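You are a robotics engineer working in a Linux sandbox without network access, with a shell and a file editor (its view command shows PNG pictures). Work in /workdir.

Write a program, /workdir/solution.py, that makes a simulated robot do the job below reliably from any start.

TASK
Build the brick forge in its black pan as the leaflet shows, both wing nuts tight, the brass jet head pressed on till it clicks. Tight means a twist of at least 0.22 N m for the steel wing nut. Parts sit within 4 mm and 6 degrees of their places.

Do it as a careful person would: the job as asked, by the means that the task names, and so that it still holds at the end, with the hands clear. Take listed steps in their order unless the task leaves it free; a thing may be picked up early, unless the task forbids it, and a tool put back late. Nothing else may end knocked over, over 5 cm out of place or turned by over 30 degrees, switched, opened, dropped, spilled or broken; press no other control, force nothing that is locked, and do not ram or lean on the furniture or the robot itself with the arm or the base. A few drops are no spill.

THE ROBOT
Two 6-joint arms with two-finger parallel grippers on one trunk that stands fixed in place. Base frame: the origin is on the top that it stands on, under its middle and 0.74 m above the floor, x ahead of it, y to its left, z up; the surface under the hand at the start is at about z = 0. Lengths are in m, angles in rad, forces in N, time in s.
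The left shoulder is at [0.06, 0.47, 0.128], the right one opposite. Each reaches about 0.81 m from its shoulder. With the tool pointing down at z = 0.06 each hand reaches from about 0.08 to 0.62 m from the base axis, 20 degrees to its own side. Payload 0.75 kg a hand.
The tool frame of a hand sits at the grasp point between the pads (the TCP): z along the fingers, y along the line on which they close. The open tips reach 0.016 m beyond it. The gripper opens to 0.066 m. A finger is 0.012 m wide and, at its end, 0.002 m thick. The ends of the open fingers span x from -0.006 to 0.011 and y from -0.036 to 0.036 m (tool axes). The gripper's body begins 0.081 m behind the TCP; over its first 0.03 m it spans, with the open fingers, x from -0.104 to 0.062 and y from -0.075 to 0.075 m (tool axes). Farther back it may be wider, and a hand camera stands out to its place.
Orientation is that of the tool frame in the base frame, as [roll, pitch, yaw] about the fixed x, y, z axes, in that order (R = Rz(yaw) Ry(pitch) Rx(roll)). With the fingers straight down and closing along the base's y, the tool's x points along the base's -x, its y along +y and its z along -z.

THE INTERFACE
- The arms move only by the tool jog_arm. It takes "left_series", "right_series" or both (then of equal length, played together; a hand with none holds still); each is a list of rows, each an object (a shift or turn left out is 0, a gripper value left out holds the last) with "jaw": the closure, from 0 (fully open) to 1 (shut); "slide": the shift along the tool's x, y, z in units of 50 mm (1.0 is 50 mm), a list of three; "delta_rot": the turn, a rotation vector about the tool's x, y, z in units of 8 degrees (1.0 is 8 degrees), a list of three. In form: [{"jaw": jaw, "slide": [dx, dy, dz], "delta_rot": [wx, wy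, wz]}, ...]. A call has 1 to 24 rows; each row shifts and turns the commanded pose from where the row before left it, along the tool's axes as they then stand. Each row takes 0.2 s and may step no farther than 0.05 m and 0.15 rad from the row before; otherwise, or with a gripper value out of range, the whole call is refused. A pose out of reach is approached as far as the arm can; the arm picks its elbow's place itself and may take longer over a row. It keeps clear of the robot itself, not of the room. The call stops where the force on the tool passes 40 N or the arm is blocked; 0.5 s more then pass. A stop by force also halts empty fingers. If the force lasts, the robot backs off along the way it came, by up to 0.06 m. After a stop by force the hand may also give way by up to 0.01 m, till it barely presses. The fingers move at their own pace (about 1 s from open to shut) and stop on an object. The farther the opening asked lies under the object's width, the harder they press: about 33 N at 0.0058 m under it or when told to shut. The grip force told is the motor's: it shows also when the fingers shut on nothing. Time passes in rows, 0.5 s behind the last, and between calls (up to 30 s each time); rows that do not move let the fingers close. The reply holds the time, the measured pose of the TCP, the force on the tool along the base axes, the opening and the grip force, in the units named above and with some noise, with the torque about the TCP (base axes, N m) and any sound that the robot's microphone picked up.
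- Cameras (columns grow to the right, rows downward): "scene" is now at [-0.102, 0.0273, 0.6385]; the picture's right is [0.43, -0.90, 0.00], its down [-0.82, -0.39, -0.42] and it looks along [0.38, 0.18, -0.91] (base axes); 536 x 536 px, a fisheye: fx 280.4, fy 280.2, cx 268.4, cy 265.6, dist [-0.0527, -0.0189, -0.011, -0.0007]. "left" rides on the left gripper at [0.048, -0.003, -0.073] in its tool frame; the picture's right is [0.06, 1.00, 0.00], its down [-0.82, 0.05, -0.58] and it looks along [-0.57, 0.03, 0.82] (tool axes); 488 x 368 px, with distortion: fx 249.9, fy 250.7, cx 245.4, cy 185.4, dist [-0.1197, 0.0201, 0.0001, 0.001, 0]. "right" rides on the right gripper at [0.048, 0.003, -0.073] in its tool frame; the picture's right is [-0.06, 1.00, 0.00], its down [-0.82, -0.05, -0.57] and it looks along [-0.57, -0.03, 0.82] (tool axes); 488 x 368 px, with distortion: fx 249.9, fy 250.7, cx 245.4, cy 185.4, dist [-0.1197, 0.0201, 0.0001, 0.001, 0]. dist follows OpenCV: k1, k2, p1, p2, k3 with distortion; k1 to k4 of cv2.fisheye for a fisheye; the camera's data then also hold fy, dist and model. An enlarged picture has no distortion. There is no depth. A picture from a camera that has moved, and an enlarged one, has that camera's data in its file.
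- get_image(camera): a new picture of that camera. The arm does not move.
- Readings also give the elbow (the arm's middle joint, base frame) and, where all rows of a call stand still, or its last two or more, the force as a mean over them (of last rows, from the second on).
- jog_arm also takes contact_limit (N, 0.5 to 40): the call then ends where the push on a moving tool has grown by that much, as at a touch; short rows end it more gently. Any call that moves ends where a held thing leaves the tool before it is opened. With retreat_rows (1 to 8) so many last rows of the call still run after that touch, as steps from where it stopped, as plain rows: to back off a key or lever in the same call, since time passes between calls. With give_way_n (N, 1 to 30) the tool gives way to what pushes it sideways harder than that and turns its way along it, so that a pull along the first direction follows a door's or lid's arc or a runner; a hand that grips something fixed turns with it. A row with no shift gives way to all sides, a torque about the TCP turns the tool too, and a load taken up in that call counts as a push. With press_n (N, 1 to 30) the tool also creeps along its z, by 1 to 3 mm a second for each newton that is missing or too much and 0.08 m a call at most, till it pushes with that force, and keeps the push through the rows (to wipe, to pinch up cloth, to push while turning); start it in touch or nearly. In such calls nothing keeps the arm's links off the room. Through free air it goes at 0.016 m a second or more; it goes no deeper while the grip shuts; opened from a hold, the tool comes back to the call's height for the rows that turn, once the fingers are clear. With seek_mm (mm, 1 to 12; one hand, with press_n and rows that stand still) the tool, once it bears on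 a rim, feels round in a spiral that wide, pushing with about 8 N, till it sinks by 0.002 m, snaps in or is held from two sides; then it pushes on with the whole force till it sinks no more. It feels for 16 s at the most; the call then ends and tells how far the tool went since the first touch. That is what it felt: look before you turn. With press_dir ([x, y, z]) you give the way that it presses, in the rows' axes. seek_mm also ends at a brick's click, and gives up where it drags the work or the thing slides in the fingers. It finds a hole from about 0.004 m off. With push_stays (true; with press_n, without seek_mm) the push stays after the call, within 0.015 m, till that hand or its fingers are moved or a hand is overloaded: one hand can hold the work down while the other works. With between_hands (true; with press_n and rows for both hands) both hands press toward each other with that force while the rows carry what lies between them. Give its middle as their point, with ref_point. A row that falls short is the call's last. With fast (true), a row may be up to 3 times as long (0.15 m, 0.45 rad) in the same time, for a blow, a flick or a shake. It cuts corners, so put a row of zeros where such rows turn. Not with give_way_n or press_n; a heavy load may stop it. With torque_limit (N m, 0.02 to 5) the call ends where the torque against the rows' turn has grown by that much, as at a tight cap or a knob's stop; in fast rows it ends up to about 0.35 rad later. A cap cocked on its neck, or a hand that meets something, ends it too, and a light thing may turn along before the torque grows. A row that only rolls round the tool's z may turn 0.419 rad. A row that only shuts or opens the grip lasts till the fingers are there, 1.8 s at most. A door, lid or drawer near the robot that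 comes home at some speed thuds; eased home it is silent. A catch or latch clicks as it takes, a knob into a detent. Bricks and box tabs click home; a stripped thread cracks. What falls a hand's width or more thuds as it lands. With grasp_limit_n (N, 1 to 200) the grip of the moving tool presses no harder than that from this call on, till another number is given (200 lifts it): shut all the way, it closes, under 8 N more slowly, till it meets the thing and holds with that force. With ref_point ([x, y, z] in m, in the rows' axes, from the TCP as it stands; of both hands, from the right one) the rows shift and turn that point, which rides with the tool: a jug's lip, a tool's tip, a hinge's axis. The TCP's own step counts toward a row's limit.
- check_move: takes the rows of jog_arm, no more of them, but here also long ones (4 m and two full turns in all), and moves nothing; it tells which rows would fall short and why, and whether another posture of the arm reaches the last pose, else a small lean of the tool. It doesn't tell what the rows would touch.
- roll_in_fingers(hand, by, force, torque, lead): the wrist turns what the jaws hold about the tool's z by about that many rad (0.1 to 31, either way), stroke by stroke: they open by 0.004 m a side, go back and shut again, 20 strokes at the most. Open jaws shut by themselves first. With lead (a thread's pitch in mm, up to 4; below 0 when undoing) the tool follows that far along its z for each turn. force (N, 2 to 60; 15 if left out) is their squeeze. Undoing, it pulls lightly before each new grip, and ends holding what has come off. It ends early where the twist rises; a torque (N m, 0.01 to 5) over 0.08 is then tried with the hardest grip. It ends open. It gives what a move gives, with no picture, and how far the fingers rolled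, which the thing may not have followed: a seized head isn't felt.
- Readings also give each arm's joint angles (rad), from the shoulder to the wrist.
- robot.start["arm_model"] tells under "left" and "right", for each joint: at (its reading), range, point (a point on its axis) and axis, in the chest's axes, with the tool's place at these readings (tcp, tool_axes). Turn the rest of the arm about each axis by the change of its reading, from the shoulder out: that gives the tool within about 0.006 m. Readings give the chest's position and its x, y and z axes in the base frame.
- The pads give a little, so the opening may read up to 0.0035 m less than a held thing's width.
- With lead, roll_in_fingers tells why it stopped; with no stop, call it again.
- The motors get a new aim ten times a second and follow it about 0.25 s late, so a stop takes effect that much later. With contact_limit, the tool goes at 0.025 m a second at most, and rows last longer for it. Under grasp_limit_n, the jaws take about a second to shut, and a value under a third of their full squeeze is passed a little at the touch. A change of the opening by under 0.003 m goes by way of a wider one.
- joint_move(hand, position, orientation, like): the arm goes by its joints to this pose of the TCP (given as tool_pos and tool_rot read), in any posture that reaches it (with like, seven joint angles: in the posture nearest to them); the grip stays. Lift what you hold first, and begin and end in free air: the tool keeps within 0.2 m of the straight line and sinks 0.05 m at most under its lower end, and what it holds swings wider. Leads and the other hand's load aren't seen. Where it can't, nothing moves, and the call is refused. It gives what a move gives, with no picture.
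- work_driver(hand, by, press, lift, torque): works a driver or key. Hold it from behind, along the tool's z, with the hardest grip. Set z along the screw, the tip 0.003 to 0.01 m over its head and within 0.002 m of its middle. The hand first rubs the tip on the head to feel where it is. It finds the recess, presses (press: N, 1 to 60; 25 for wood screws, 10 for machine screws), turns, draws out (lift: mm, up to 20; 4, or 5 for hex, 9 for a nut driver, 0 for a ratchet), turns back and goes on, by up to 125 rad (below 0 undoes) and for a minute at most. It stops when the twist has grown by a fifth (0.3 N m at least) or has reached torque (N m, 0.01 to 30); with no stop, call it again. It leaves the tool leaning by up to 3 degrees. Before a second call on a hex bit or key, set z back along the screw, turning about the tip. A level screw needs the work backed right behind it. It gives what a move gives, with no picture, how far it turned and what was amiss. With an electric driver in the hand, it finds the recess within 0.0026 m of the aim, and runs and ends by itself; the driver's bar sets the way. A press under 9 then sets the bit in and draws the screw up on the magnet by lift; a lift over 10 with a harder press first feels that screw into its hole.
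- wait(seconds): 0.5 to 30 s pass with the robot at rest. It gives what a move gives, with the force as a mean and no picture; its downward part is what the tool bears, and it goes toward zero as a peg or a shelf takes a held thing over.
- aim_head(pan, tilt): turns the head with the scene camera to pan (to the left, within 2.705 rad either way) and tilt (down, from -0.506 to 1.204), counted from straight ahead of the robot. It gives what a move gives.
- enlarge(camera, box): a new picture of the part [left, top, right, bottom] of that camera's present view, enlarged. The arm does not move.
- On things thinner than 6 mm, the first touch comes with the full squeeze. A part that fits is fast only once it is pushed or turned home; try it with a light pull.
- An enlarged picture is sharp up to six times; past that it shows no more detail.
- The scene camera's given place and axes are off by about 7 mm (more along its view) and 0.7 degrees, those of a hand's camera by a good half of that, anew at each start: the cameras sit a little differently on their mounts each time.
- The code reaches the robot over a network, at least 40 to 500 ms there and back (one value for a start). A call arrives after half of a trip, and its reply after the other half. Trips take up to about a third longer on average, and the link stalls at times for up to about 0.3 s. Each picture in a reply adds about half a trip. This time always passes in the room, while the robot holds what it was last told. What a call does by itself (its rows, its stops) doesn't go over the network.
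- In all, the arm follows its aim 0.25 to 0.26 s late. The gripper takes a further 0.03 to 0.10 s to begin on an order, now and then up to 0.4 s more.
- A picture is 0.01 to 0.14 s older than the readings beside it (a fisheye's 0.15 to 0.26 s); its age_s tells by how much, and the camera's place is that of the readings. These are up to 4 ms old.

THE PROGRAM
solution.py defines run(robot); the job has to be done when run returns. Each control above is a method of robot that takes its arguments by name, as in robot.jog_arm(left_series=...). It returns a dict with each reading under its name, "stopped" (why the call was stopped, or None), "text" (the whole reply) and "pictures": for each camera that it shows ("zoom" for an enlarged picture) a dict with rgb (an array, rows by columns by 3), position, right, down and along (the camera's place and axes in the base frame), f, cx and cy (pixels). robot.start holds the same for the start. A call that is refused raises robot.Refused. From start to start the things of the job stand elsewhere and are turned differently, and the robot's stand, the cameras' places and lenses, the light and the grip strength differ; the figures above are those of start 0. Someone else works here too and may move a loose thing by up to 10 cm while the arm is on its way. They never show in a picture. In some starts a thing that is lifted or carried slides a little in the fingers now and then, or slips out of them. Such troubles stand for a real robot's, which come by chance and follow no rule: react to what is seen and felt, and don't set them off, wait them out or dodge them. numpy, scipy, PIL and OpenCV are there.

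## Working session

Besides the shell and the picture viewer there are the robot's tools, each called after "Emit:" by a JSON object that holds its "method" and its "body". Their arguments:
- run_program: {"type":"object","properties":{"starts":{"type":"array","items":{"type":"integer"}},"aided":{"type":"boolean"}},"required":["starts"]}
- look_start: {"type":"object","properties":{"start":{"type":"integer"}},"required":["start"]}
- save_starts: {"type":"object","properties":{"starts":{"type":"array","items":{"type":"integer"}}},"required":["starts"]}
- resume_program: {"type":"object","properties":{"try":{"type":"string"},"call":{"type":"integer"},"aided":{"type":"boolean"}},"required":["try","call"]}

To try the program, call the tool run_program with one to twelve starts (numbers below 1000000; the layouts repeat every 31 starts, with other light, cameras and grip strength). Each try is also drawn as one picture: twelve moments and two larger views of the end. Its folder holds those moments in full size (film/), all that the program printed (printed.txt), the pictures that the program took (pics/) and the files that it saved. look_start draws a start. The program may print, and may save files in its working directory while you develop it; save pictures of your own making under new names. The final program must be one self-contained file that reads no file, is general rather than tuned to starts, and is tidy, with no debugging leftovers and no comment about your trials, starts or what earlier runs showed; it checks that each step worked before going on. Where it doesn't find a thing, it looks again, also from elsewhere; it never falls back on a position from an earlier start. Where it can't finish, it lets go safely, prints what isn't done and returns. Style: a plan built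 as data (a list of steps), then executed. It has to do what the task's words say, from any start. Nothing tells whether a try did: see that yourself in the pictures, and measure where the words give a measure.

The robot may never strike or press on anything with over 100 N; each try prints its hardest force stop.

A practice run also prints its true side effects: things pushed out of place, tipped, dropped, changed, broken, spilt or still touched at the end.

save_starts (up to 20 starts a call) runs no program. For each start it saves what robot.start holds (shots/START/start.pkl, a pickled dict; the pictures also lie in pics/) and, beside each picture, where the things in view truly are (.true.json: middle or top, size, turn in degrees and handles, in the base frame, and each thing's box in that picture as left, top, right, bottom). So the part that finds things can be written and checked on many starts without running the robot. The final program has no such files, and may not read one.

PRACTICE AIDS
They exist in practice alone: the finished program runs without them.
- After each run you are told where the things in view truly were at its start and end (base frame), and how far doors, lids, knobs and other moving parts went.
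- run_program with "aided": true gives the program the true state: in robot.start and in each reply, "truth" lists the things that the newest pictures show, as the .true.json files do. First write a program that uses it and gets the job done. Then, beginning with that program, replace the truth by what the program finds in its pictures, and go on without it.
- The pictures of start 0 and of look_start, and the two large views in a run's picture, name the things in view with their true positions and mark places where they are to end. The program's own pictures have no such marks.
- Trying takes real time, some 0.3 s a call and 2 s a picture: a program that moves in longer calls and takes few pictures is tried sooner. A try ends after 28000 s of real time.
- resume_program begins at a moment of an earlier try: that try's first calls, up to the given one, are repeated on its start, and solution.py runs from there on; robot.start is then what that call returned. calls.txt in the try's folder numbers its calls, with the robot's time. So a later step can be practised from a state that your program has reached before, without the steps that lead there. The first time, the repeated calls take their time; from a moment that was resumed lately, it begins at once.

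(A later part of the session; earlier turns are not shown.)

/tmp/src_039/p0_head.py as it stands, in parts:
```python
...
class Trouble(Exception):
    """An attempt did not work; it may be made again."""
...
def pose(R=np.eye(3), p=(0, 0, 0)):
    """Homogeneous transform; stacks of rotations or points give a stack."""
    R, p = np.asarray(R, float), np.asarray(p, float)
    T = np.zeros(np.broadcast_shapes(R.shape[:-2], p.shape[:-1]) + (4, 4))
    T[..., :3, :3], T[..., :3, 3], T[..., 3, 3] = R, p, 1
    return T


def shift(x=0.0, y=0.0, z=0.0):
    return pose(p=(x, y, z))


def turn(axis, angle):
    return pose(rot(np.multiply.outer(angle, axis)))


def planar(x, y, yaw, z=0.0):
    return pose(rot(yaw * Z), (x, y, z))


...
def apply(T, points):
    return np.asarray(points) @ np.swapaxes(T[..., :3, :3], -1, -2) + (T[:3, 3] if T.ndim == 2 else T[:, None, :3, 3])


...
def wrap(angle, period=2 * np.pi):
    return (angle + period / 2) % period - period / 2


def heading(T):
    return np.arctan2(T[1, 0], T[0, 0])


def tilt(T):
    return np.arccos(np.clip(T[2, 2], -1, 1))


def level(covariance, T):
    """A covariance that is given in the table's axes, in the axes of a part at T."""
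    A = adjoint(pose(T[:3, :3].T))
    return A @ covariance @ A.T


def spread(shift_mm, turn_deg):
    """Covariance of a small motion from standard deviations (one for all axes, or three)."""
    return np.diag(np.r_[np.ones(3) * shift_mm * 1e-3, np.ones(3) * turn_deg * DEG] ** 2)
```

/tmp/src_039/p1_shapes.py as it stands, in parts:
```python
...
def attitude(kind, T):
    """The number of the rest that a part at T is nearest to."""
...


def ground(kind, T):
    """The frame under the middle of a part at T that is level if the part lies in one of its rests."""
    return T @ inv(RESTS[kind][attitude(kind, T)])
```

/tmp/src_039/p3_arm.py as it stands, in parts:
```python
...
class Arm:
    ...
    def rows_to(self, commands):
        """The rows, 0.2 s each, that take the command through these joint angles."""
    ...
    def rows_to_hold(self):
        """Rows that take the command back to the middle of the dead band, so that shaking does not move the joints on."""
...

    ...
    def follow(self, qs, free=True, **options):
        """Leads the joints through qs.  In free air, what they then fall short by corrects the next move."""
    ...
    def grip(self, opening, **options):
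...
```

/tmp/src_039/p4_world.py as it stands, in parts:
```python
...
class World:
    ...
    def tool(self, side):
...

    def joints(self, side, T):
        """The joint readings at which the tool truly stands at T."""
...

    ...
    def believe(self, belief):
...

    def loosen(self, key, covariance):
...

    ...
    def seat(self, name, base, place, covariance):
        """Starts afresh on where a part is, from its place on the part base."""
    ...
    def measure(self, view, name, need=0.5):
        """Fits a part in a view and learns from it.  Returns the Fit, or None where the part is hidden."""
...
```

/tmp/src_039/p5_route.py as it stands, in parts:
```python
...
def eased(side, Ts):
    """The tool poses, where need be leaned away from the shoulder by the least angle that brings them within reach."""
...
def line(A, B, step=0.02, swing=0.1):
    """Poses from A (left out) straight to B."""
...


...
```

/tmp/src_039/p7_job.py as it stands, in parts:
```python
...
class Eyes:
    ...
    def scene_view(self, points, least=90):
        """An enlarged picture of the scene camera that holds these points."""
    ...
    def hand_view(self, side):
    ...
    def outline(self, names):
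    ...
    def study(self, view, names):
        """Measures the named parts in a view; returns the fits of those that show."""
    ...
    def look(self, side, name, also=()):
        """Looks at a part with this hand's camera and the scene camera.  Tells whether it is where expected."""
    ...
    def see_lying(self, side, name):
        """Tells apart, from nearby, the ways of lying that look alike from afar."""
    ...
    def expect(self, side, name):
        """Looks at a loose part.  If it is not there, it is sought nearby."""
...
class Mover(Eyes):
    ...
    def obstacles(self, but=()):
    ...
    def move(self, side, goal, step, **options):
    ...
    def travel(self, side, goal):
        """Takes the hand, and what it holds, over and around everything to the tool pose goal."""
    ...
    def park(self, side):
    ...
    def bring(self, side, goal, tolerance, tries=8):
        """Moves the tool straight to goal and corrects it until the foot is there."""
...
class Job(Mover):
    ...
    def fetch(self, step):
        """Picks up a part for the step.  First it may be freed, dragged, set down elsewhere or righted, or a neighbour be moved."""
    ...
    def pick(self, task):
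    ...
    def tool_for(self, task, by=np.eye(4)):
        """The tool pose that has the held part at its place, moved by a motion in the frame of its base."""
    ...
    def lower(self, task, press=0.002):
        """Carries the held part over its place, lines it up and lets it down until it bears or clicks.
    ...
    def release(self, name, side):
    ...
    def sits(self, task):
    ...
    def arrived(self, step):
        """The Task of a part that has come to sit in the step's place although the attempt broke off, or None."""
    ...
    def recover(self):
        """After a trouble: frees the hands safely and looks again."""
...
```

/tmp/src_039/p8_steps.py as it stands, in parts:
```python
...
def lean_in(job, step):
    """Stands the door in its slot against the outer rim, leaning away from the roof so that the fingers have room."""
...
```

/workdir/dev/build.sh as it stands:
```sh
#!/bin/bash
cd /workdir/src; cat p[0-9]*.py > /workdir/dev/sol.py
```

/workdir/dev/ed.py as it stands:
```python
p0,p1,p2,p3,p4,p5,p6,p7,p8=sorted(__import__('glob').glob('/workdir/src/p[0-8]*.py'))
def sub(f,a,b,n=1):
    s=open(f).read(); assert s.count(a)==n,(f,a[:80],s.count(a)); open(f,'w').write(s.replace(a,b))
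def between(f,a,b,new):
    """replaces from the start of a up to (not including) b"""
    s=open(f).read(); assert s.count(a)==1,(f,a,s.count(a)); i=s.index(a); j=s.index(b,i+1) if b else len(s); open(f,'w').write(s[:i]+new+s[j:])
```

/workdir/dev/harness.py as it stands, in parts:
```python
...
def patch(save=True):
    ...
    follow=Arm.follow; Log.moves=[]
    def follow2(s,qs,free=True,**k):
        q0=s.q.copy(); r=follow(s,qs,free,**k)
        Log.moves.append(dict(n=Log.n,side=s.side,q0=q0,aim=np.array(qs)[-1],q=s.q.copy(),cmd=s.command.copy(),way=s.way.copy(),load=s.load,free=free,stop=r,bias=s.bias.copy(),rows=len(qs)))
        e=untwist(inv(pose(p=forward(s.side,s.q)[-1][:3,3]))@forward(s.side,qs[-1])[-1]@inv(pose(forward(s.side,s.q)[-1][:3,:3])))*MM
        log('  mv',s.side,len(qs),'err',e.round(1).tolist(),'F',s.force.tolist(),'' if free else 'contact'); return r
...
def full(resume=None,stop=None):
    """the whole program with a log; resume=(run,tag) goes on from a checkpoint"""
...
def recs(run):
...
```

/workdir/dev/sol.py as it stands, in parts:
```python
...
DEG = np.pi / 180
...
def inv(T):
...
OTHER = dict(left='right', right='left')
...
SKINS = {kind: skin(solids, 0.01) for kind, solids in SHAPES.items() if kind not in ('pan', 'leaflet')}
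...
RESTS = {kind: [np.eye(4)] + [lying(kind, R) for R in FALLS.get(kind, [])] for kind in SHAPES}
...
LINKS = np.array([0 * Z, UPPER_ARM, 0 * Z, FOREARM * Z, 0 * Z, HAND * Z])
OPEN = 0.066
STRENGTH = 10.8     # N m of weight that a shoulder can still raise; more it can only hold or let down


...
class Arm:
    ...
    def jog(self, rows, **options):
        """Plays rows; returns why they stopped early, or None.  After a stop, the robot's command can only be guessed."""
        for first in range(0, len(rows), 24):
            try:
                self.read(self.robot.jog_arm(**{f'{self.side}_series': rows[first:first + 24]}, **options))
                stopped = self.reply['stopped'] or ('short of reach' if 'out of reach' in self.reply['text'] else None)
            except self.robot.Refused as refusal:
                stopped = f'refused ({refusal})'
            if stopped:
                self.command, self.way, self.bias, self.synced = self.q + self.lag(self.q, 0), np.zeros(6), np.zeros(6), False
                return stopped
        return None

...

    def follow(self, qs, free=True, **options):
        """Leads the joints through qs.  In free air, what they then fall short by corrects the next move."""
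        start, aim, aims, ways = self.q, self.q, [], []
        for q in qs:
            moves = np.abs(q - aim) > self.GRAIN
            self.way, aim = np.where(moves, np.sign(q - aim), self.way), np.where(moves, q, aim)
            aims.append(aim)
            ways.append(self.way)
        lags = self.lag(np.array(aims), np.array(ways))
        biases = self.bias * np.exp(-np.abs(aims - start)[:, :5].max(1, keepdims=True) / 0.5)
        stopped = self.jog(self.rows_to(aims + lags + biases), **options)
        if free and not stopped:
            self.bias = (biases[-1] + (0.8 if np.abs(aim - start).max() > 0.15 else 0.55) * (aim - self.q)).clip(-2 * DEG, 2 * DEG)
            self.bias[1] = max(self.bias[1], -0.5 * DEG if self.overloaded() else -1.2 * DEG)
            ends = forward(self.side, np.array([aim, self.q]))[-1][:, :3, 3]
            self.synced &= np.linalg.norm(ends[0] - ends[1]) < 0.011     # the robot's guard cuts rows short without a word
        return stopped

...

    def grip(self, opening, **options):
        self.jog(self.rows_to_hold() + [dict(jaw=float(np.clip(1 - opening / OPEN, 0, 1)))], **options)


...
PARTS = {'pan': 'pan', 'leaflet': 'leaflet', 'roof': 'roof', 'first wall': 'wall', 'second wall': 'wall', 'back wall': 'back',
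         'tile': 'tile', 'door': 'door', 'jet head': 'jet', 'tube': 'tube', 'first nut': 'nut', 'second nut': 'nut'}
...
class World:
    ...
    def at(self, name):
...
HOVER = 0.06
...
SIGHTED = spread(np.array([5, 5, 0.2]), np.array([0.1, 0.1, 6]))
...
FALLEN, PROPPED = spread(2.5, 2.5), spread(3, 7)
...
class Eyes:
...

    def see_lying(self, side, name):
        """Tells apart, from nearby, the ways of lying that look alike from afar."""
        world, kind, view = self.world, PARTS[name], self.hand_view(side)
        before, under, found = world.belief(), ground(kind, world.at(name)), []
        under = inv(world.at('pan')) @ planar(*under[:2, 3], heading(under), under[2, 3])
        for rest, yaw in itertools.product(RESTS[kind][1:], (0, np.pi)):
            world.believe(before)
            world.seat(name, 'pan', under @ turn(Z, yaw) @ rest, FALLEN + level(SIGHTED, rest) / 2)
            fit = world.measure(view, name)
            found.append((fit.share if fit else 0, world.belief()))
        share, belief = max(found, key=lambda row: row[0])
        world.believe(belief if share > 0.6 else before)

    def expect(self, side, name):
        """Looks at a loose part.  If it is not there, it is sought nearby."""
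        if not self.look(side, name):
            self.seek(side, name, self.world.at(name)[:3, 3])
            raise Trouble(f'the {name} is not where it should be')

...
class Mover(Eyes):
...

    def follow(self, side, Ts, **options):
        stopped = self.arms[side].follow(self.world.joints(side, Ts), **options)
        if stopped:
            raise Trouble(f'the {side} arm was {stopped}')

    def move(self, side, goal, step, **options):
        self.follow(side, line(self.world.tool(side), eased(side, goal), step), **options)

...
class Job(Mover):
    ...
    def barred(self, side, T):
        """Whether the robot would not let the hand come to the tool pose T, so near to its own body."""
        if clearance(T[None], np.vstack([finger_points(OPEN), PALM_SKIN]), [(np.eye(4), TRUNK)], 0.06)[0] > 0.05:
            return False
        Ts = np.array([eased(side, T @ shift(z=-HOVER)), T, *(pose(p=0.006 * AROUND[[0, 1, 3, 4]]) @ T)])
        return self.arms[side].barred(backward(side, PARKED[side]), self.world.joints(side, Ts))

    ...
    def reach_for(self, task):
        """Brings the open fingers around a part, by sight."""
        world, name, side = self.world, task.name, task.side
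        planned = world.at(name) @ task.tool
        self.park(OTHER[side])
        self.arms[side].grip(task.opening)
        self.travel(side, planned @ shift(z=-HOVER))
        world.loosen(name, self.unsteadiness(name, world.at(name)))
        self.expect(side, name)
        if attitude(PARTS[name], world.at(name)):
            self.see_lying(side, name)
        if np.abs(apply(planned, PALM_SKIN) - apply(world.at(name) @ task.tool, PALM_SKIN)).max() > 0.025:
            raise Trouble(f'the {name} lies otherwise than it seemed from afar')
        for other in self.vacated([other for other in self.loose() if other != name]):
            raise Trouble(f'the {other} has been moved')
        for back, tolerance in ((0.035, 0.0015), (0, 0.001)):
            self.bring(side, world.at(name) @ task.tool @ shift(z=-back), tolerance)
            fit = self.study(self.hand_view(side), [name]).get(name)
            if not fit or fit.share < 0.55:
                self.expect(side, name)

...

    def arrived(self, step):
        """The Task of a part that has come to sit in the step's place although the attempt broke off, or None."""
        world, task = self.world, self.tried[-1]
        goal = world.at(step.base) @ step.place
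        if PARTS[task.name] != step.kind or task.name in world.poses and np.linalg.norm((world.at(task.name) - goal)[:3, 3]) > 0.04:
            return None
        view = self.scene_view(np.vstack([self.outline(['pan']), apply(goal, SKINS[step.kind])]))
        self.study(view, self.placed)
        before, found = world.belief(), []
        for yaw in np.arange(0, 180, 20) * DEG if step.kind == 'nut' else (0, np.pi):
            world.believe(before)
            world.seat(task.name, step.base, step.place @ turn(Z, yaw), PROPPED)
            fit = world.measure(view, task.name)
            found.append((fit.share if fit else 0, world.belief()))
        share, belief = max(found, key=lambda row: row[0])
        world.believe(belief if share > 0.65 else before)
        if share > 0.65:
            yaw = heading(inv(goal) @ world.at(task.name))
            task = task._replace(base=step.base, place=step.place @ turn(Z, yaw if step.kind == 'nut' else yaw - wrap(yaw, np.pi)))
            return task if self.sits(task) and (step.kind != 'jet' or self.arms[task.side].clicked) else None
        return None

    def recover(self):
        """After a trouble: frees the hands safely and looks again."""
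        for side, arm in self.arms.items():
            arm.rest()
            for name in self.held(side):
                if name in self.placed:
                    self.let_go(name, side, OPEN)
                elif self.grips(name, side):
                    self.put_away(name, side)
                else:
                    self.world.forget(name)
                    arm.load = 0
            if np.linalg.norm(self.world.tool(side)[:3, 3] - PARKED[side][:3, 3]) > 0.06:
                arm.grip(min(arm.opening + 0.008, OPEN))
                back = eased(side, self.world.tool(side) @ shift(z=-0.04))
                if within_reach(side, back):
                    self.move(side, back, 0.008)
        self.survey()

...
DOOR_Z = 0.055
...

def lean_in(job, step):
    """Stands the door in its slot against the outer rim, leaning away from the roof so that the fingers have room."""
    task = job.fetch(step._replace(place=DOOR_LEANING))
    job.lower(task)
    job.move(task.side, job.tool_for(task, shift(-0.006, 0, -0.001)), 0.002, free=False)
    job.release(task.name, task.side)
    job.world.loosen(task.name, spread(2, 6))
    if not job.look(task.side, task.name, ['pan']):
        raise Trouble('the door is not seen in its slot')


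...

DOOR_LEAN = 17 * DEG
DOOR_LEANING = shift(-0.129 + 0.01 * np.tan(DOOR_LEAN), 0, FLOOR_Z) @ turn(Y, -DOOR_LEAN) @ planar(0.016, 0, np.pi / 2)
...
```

View /tmp/a.png

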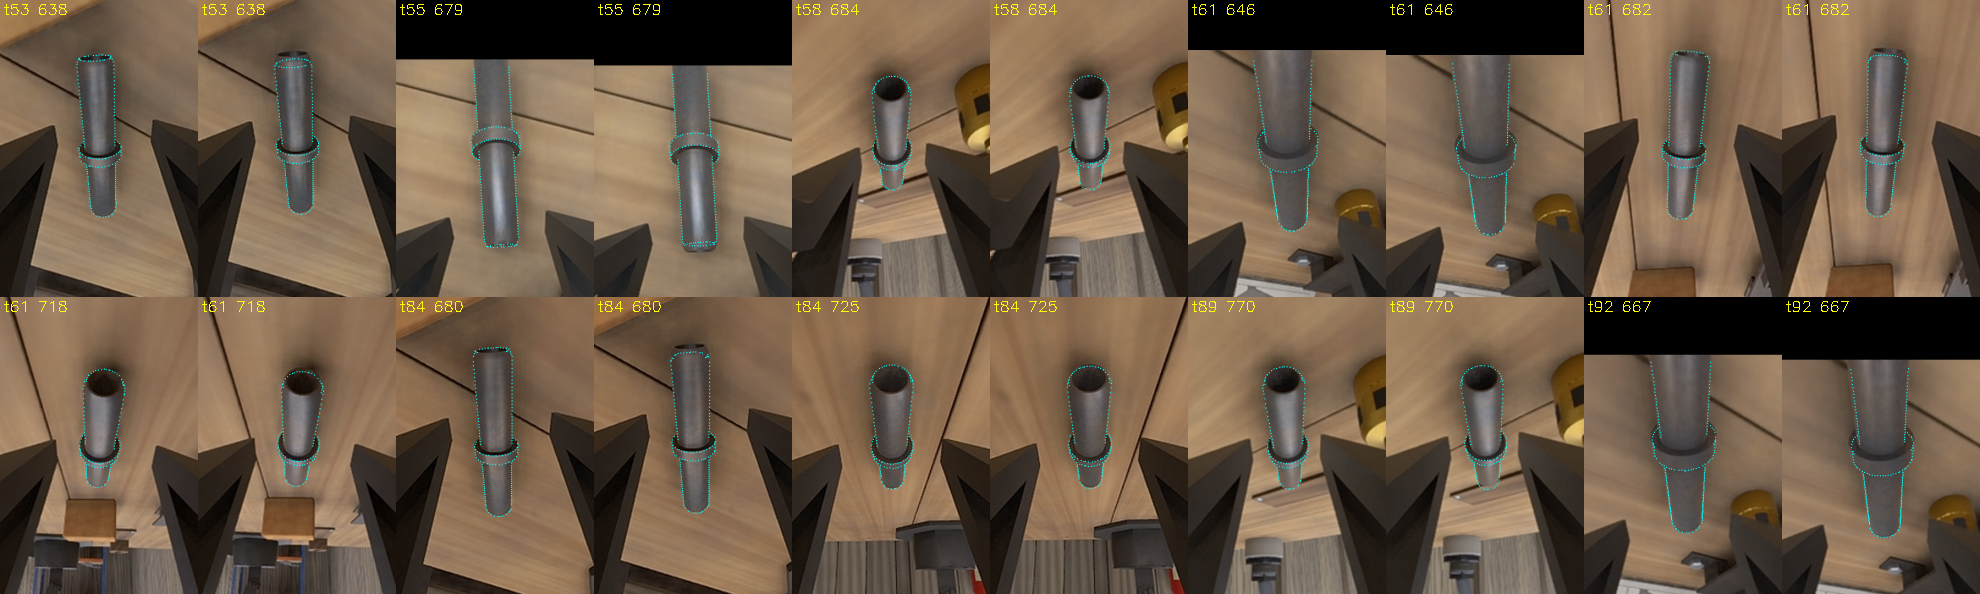

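```bash
cd /workdir/dev; cat > e7.py <<'E'
from ed import *
between(p7,"    def see_lying(self, side, name):","    def expect(self, side, name):",'''    def see_lying(self, side, name):
        """Tells apart, from nearby, the ways of lying that look alike from afar."""
        world, kind, was = self.world, PARTS[name], self.world.at(name)
        views, under = [self.hand_view(side), self.scene_view(self.outline([name]))], ground(kind, was)
        under, before, found = inv(world.at('pan')) @ planar(*under[:2, 3], heading(under), under[2, 3]), world.belief(), []
        for rest, yaw in itertools.product(RESTS[kind][1:], (0, np.pi)):
            world.believe(before)
            world.seat(name, 'pan', under @ turn(Z, yaw) @ rest, FALLEN + level(SIGHTED, rest) / 2)
            same = not yaw and rest is RESTS[kind][attitude(kind, was)]
            near, far = (getattr(world.measure(view, name), 'share', 0) for view in views)
            found.append((near + far + 0.04 * same if near > 0.6 else 0, world.belief()))
        score, belief = max(found, key=lambda row: row[0])
        world.believe(belief if score else before)

''')
sub(p7,"if attitude(PARTS[name], world.at(name)):\n            self.see_lying","if attitude(PARTS[name], world.at(name)) and name != 'door':\n            self.see_lying")
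between(p7,"    def follow(self, side, Ts, **options):","    def move(self, side, goal, step",'''    def follow(self, side, Ts, free=True):
        """Leads the tool through the poses Ts.  Where the robot's guard bars the way, the hand goes back as it came."""
        arm = self.arms[side]
        qs = np.vstack([arm.q, self.world.joints(side, Ts)])
        stopped = arm.follow(qs[1:], free)
        if stopped == SHORT and free:
            arm.follow(qs[np.abs(qs - arm.q).max(1).argmin()::-1])
        if stopped:
            raise Trouble(f'the {side} arm was {stopped}')

''')
sub(p7,"""    def move(self, side, goal, step, **options):
        self.follow(side, line(self.world.tool(side), eased(side, goal), step), **options)""","""    def move(self, side, goal, step, free=True):
        self.follow(side, line(self.world.tool(side), eased(side, goal), step), free)""")
sub(p3,"OPEN = 0.066\n","OPEN = 0.066\nSHORT = 'short of reach'\n")
sub(p3,"('short of reach' if","(SHORT if")
sub(p3,"def follow(self, qs, free=True, **options):","def follow(self, qs, free=True):")
sub(p3,"self.jog(self.rows_to(aims + lags + biases), **options)","self.jog(self.rows_to(aims + lags + biases))")
sub(p3,"""    def grip(self, opening, **options):
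        self.jog(self.rows_to_hold() + [dict(jaw=float(np.clip(1 - opening / OPEN, 0, 1)))], **options)""","""    def grip(self, opening):
        self.jog(self.rows_to_hold() + [dict(jaw=float(np.clip(1 - opening / OPEN, 0, 1)))])""")
sub(p7,"""            return False
        Ts = np.array([eased(side, T @ shift(z=-HOVER))""","""            return False
        self.park(OTHER[side])
        Ts = np.array([eased(side, T @ shift(z=-HOVER))""")
sub(p7,"""                    self.move(side, back, 0.008)
""","""                    arm.follow(self.world.joints(side, line(self.world.tool(side), back, 0.008)))
""")
between(p7,"    def arrived(self, step):","    def recover(self):",'''    def arrived(self, step):
        """The Task of the part last handled if the scene camera sees it in the step's place, or None."""
        world, task = self.world, self.tried[-1]
        if PARTS[task.name] != step.kind:
            return None
        goal, guesses = world.at(step.base) @ step.place, []
        if task.name in world.poses:
            if np.linalg.norm((world.at(task.name) - goal)[:3, 3]) > 0.04:
                return None
            guesses = [inv(world.at(step.base)) @ world.at(task.name)]
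        view = self.scene_view(np.vstack([self.outline(['pan']), apply(goal, SKINS[step.kind])]))
        self.study(view, self.placed)
        before, found = world.belief(), []
        for guess in guesses + list(step.place @ turn(Z, np.arange(0, 360, 40 if step.kind == 'nut' else 180) * DEG)):
            world.believe(before)
            world.seat(task.name, step.base, guess, PROPPED)
            found.append((getattr(world.measure(view, task.name), 'share', 0), world.belief()))
        share, belief = max(found, key=lambda row: row[0])
        world.believe(belief if share > 0.65 else before)
        if share > 0.65:
            yaw = heading(inv(goal) @ world.at(task.name))
            task = task._replace(base=step.base, place=step.place @ turn(Z, yaw if step.kind == 'nut' else yaw - wrap(yaw, np.pi)))
            return task if self.sits(task) and (step.kind != 'jet' or self.arms[task.side].clicked) else None
        return None

''')
between(p8,"def lean_in(job, step):","DOOR_LEAN = ",'''def lean_in(job, task):
    """Stands the held door in its slot against the outer rim, leaning away from the roof so that the fingers have room."""
    job.lower(task)
    job.move(task.side, job.tool_for(task, shift(-0.006, 0, 0.0015)), 0.002, free=False)
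    job.release(task.name, task.side)
    job.world.loosen(task.name, spread(2, 6))
    if not job.look(task.side, task.name, ['pan']):
        raise Trouble('the door is not seen in its slot')


def push_upright(job, step, task):
    """Pushes the top of the leaning door toward the walls with the shut fingers."""
    world, side, pan = job.world, task.side, job.world.at('pan')

    def tips(p):
        return pose((pan @ task.place @ task.tool)[:3, :3], p) @ shift(-0.003, 0, -0.016)

    inward, across = pan[:3, 0], world.at('door')[:3, 1]
    top = apply(world.at('door'), DOOR_Z * Z) + 0.011 * across * np.sign(across @ inward)
    job.arms[side].grip(0)
    if np.linalg.norm(world.tool(side)[:3, 3] - top) > 0.1:
        job.travel(side, tips(top) @ shift(z=-0.04))
        job.look(side, 'door', ['pan'])
    job.bring(side, tips(top + 0.006 * Z), 0.001)
    job.move(side, tips(top - 0.003 * Z), 0.003, free=False)
    job.move(side, tips(apply(world.at('pan') @ step.place, (DOOR_Z - 0.008) * Z) + 0.008 * inward), 0.002, free=False)
    job.move(side, world.tool(side) @ shift(z=-0.05), 0.008)
    job.arms[side].grip(OPEN)
    world.loosen('door', spread(2, np.array([10, 1, 2])))
    job.look(side, 'door', ['pan'])
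    job.park(side)


def stand_door(job, step):
    """Leans the door into its slot and pushes it upright.  If its foot has caught on the inner rim, it is set in anew."""
    world, pan = job.world, job.world.at('pan')
    if 'door' not in world.poses or np.linalg.norm((inv(pan) @ world.at('door') - step.place)[:3, 3]) > 0.009:
        lean_in(job, job.fetch(step._replace(place=DOOR_LEANING)))
    elif tilt(world.at('door')) > 14 * DEG:
        yaw = heading(inv(pan @ job.tried[-1].place) @ world.at('door'))
        world.poses['door'] = world.at('door') @ turn(Z, wrap(yaw, np.pi) - yaw)
        lean_in(job, job.pick(job.tried[-1]))
    push_upright(job, step, job.tried[-1])
    task = job.arrived(step)
    if not task:
        raise Trouble('the door is not seen in its place')
    return task


''')
E
python e7.py && cd .. && grep -n "options" src/*.py | cut -c1-150; sed -n '/^def wrap/,/^$/p' src/p0*; bash dev/build.sh; sed -i 's/def follow2(s,qs,free=True,\*\*k)/def follow2(s,qs,free=True,**k)/' dev/harness.py; grep -n "CHECKPOINT 15" runs/039_start86/log.txt runs/039_start88/log.txt; grep -n "CHECKPOINT" runs/039_start138/log.txt
```

```text
src/p1_shapes.py:62:def box(xs, ys, zs, *look, **options):
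src/p1_shapes.py:63:    return Solid(list(itertools.product(xs, ys, zs)), *look, **options)
src/p1_shapes.py:72:def cylinder(r, z0, z1, *look, **options):
src/p1_shapes.py:73:    return lathe([(r, z0), (r, z1)], *look, **options)
src/p3_arm.py:112:    def jog(self, rows, **options):
src/p3_arm.py:116:                self.read(self.robot.jog_arm(**{f'{self.side}_series': rows[first:first + 24]}, **options))
src/p3_arm.py:141:    def roll(self, angle, step=0.4, **options):
src/p3_arm.py:145:        return self.jog(rows + [dict(delta_rot=[0, 0, float(angle / count / (8 * DEG))])] * count, **options)
src/p7_job.py:283:    def survey(self, **options):
src/p7_job.py:292:            self.find(self.missing(), views, **options)
def wrap(angle, period=2 * np.pi):
    return (angle + period / 2) % period - period / 2

runs/039_start86/log.txt:1111:[1246 1642] CHECKPOINT 15
runs/039_start88/log.txt:701:[805 1250] CHECKPOINT 15
```

```bash
cd /workdir; cat > solution.py <<'E'
import sys; sys.path.insert(0,'/workdir/dev')
from harness import *
def run(robot):
    t=robot.start['time_s']
    if t>1500:
        new=sol.lean_in
        def old(job,task):
            sol.lean_in=new
            job.lower(task); job.move(task.side, job.tool_for(task, shift(-0.006, 0, -0.001)), 0.002, free=False)
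            job.release(task.name, task.side); job.world.loosen(task.name, spread(2, 6)); job.look(task.side, task.name, ['pan'])
        sol.lean_in=old
        return full(resume=('039_start86',15))(robot)
    return full(resume=('039_start88',15))(robot)
E
```

```text
(no output)
```

Emit:
{"method": "resume_program", "body": {"try": "039_start86", "call": 1246, "aided": true}}

```text
start 86: the program ran to its end; ended at 1721 s after 62 calls; force stops 0; side effects: none; picture: runs/040_start86/film.png
truly, at the start (base frame, m): orange hearth tile middle [0.151, 0.093, 0.013], turned -153.0 degrees; back wall brick middle [0.433, 0.201, 0.043], turned -18.0 degrees; long wall brick middle [0.295, 0.307, 0.043], turned -107.0 degrees; long wall brick middle [0.509, 0.403, 0.043], turned 30.0 degrees; orange door brick middle [0.219, -0.046, 0.028], turned -130.0 degrees; forge roof middle [0.362, -0.317, 0.031], turned -87.0 degrees; burner tube middle [0.085, -0.351, 0.058], turned -78.0 degrees; steel wing nut middle [0.33, 0.122, 0.013], turned 146.0 degrees; steel wing nut middle [0.215, 0.236, 0.013], turned -166.0 degrees; brass jet head middle [0.182, -0.258, 0.015], turned -131.0 degrees
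truly, at the end (base frame, m): orange hearth tile middle [0.37, 0.0, 0.041], turned -90.0 degrees; back wall brick middle [0.462, 0.001, 0.071], turned -90.0 degrees; long wall brick middle [0.37, 0.047, 0.071], turned -90.0 degrees; long wall brick middle [0.369, -0.046, 0.07], turned 90.0 degrees; orange door brick middle [0.274, 0.0, 0.056], turned -90.0 degrees; forge roof middle [0.387, 0.0, 0.143], turned -90.0 degrees; burner tube middle [0.388, 0.0, 0.179], turned -75.0 degrees; steel wing nut middle [0.387, -0.089, 0.152], turned -107.0 degrees; steel wing nut middle [0.386, 0.089, 0.153], turned 161.0 degrees; brass jet head middle [0.388, 0.0, 0.248], turned -85.0 degrees; leaflet middle [0.614, -0.34, 0.133], turned -91.0 degrees
cpu 17 sim 1720 calls 1308 wall 09:18:33-09:20:22
```

```bash
cd /workdir/dev; export OMP_NUM_THREADS=1 OPENBLAS_NUM_THREADS=1; grep -E "PICK|PRINT|OFFSET|door |contact" ../runs/040_start86/log.txt | cut -c1-170; python - <<'E'
from harness import *
last=None
for n,name,k,r in recs('040_start86'):
    for t in r.get('truth') or []:
        if 'door' in t['name']:
            s=(t['centre'],t['tilt'])
            if s!=last and t['centre'][2]<.066 and t['centre'][0]>.26: print(n,s)
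            last=s
E
cat ../solution.py | head -5; ls ../runs | tail -3
```

```text
[1246 0] STEP stand the door in its slot
[1246 0] PICK door left cost 1.0 lean -0 open 0.052 at [0.22, -0.045, 0.0] 51
[1252 1641] look left | door 0.91/145   TRUE d[0, 1, -1] tilt 0/0
[1252 1641] look scene | door 0.93/104   TRUE d[0, 0, -1] tilt 0/0
[1255 1645] look left | door 0.89/152   TRUE d[0, 0, -1] tilt 0/0
[1259 1649] look left | door 0.75/183 [0.3, -0.7, 1.1, 0.0, 0.0, 0.1]  TRUE d[0, 0, -1] tilt 0/0
[1262 1653]   mv left 1 err [-6.2, -1.2, 0.1, 0.2, 0.2, -0.1] F [4.0, -9.7, 0.2] contact
[1263 1654]   mv left 1 err [-5.0, -0.5, 0.3, 0.1, 0.1, -0.3] F [3.9, -8.4, -0.1] contact
[1265 1654] look left | door 0.71/187   TRUE d[0, 0, 0] tilt 1/0
[1265 1654] look scene | door 0.87/52   TRUE d[0, 0, 0] tilt 1/0
[1268 1658] look left | door 0.72/186   TRUE d[1, 0, 1] tilt 0/0
[1268 1658] look scene | door 0.82/76   TRUE d[1, 0, 0] tilt 0/1
[1273 1667] look left | door 0.67/183 [-0.3, 0.8, 0.3, 0.0, 2.6, 0.3]  TRUE d[0, 2, 1] tilt 17/16
[1273 1667] look scene | door 0.12/15   TRUE d[0, 2, 1] tilt 17/16
[1273 1667] look scene | door 1.00/16   TRUE d[1, 1, 1] tilt 17/16
[1273 1667] look left | door 0.78/168   TRUE d[1, 1, 0] tilt 17/17
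[1278 1673] look left | door 0.82/170   TRUE d[1, 1, -1] tilt 18/17
[1278 1673] look scene | door 0.94/15   TRUE d[1, 1, -1] tilt 18/17
[1287 1686]   mv left 5 err [-0.3, 0.5, -3.2, 0.3, -0.0, -0.2] F [1.0, -1.0, 0.7] contact
[1288 1687]   mv left 4 err [-6.2, -1.2, -2.4, 0.2, 0.1, -0.7] F [3.8, -9.0, -3.8] contact
[1294 1693] look left | door 0.94/126 [-0.1, 0.0, -4.3, 3.4, 0.1, -0.7]  TRUE d[1, 1, 0] tilt 13/14
[1299 1702]   mv left 4 err [-0.5, 0.1, -2.4, 0.2, 0.0, -0.1] F [0.1, -1.4, 5.1] contact
[1300 1704]   mv left 7 err [0.2, 0.4, -7.3, 0.4, 0.4, -0.2] F [-2.3, 8.1, 6.9] contact
[1304 1709] look left | door 0.58/104 [0.9, 1.0, 0.0, 5.7, -0.0, 1.1]  TRUE d[-1, 3, 2] tilt 0/8
[1304 1709] look scene | door 0.62/43 [-1.4, -0.4, -0.9, -0.3, -0.6, 0.2]  TRUE d[-1, 2, 1] tilt 0/8
[1304 1709] look scene | door 0.86/44 [-0.9, 0.2, -0.1, 6.3, -0.8, -1.6]  TRUE d[0, 1, 2] tilt 0/7
[1304 1709] look left | door 0.58/128 [0.7, -0.4, 1.5, -2.3, 0.4, 0.8]  TRUE d[-1, 1, 3] tilt 0/10
[1308 1720] OFFSET door [-0.1, 0.5, -1.2] [0.7, -0.0, 0.1] {'first nut': np.float64(37.71301371883895), 'second nut': np.float64(39.66728922227116)}
1287 ([0.268, -0.001, 0.061], 17)
1288 ([0.267, 0.001, 0.061], 17)
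1290 ([0.27, 0.001, 0.058], 13)
1299 ([0.271, 0.001, 0.058], 12)
1300 ([0.275, 0.0, 0.056], 2)
1301 ([0.274, 0.0, 0.056], 0)
import sys; sys.path.insert(0,'/workdir/dev')
from harness import *
def run(robot):
    t=robot.start['time_s']
    if t>1500:
039_start91
039_start92
040_start86
```

```bash
cd /workdir; sed -i 's/shift(-0.006, 0, -0.001)/shift(0.0015, 0, -0.004)/' solution.py
```

```text
(no output)
```

Emit:
{"method": "resume_program", "body": {"try": "039_start86", "call": 1246, "aided": true}}

```text
start 86: the program ran to its end; ended at 1712 s after 52 calls; force stops 0; side effects: none; picture: runs/041_start86/film.png
truly, at the start (base frame, m): orange hearth tile middle [0.151, 0.093, 0.013], turned -153.0 degrees; back wall brick middle [0.433, 0.201, 0.043], turned -18.0 degrees; long wall brick middle [0.295, 0.307, 0.043], turned -107.0 degrees; long wall brick middle [0.509, 0.403, 0.043], turned 30.0 degrees; orange door brick middle [0.219, -0.046, 0.028], turned -130.0 degrees; forge roof middle [0.362, -0.317, 0.031], turned -87.0 degrees; burner tube middle [0.085, -0.351, 0.058], turned -78.0 degrees; steel wing nut middle [0.33, 0.122, 0.013], turned 146.0 degrees; steel wing nut middle [0.215, 0.236, 0.013], turned -166.0 degrees; brass jet head middle [0.182, -0.258, 0.015], turned -131.0 degrees
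truly, at the end (base frame, m): orange hearth tile middle [0.37, 0.0, 0.041], turned -90.0 degrees; long wall brick middle [0.37, 0.047, 0.071], turned -90.0 degrees; long wall brick middle [0.369, -0.046, 0.07], turned 90.0 degrees; orange door brick middle [0.275, -0.001, 0.056], turned -90.0 degrees; forge roof middle [0.387, 0.0, 0.143], turned -90.0 degrees; burner tube middle [0.388, 0.0, 0.179], turned -75.0 degrees; steel wing nut middle [0.387, -0.089, 0.152], turned -107.0 degrees; steel wing nut middle [0.386, 0.089, 0.153], turned 161.0 degrees; brass jet head middle [0.388, 0.0, 0.248], turned -85.0 degrees; leaflet middle [0.614, -0.34, 0.133], turned -91.0 degrees
cpu 19 sim 1712 calls 1298 wall 09:46:30-09:48:59
```

```bash
cd /workdir/dev; export OMP_NUM_THREADS=1 OPENBLAS_NUM_THREADS=1; cat > t43.py <<'E'
from harness import *
run=sys.argv[1]; last=None
for n,name,k,r in recs(run):
    for t in r.get('truth') or []:
        if 'door' in t['name']:
            s=(t['centre'],t['tilt'])
            if s!=last and t['centre'][2]<.066 and t['centre'][0]>.2: print(n,s,end='; ')
            last=s
E
R=$(ls ../runs | tail -1); grep -E "PICK|PRINT|OFFSET|contact|STOPPED" ../runs/$R/log.txt | cut -c1-170; python t43.py $R
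```

```text
[1246 0] PICK door left cost 1.0 lean -0 open 0.052 at [0.22, -0.045, 0.0] 51
[1261 1652]   mv left 1 err [-6.1, -1.2, -0.1, 0.3, 0.1, -0.5] F [2.7, -8.6, 1.7] contact
[1262 1653]   mv left 1 err [-4.9, -1.6, -0.0, 0.2, 0.2, -0.6] F [3.9, -8.3, 1.0] contact
[1279 1680]   mv left 6 err [-0.8, 0.1, -0.1, 0.1, -0.0, -0.3] F [-1.2, -0.6, 2.1] contact
[1280 1681]   mv left 2 err [0.6, 0.3, -2.1, 0.2, 0.1, -0.3] F [-1.9, 0.9, 3.3] contact
[1289 1695]   mv left 4 err [0.8, 0.7, -0.3, -0.1, -0.1, 0.1] F [-1.1, 1.9, 2.1] contact
[1290 1697]   mv left 7 err [5.4, 2.3, -7.0, 0.3, 0.0, 0.2] F [-3.0, 2.4, 12.4] contact
[1298 1712] OFFSET door [-1.1, -1.5, -1.5] [-0.5, -0.1, -0.0] {'first nut': np.float64(37.71301371883895), 'second nut': np.float64(39.66728922227116)}
1247 ([0.219, -0.046, 0.028], 0); 1261 ([0.217, -0.045, 0.028], 0); 1262 ([0.208, -0.044, 0.028], 0); 1265 ([0.204, -0.045, 0.04], 0); 1267 ([0.204, -0.045, 0.041], 0); 1279 ([0.268, -0.001, 0.058], 17); 1282 ([0.271, 0.0, 0.058], 12); 1290 ([0.275, -0.001, 0.056], 0); 
```

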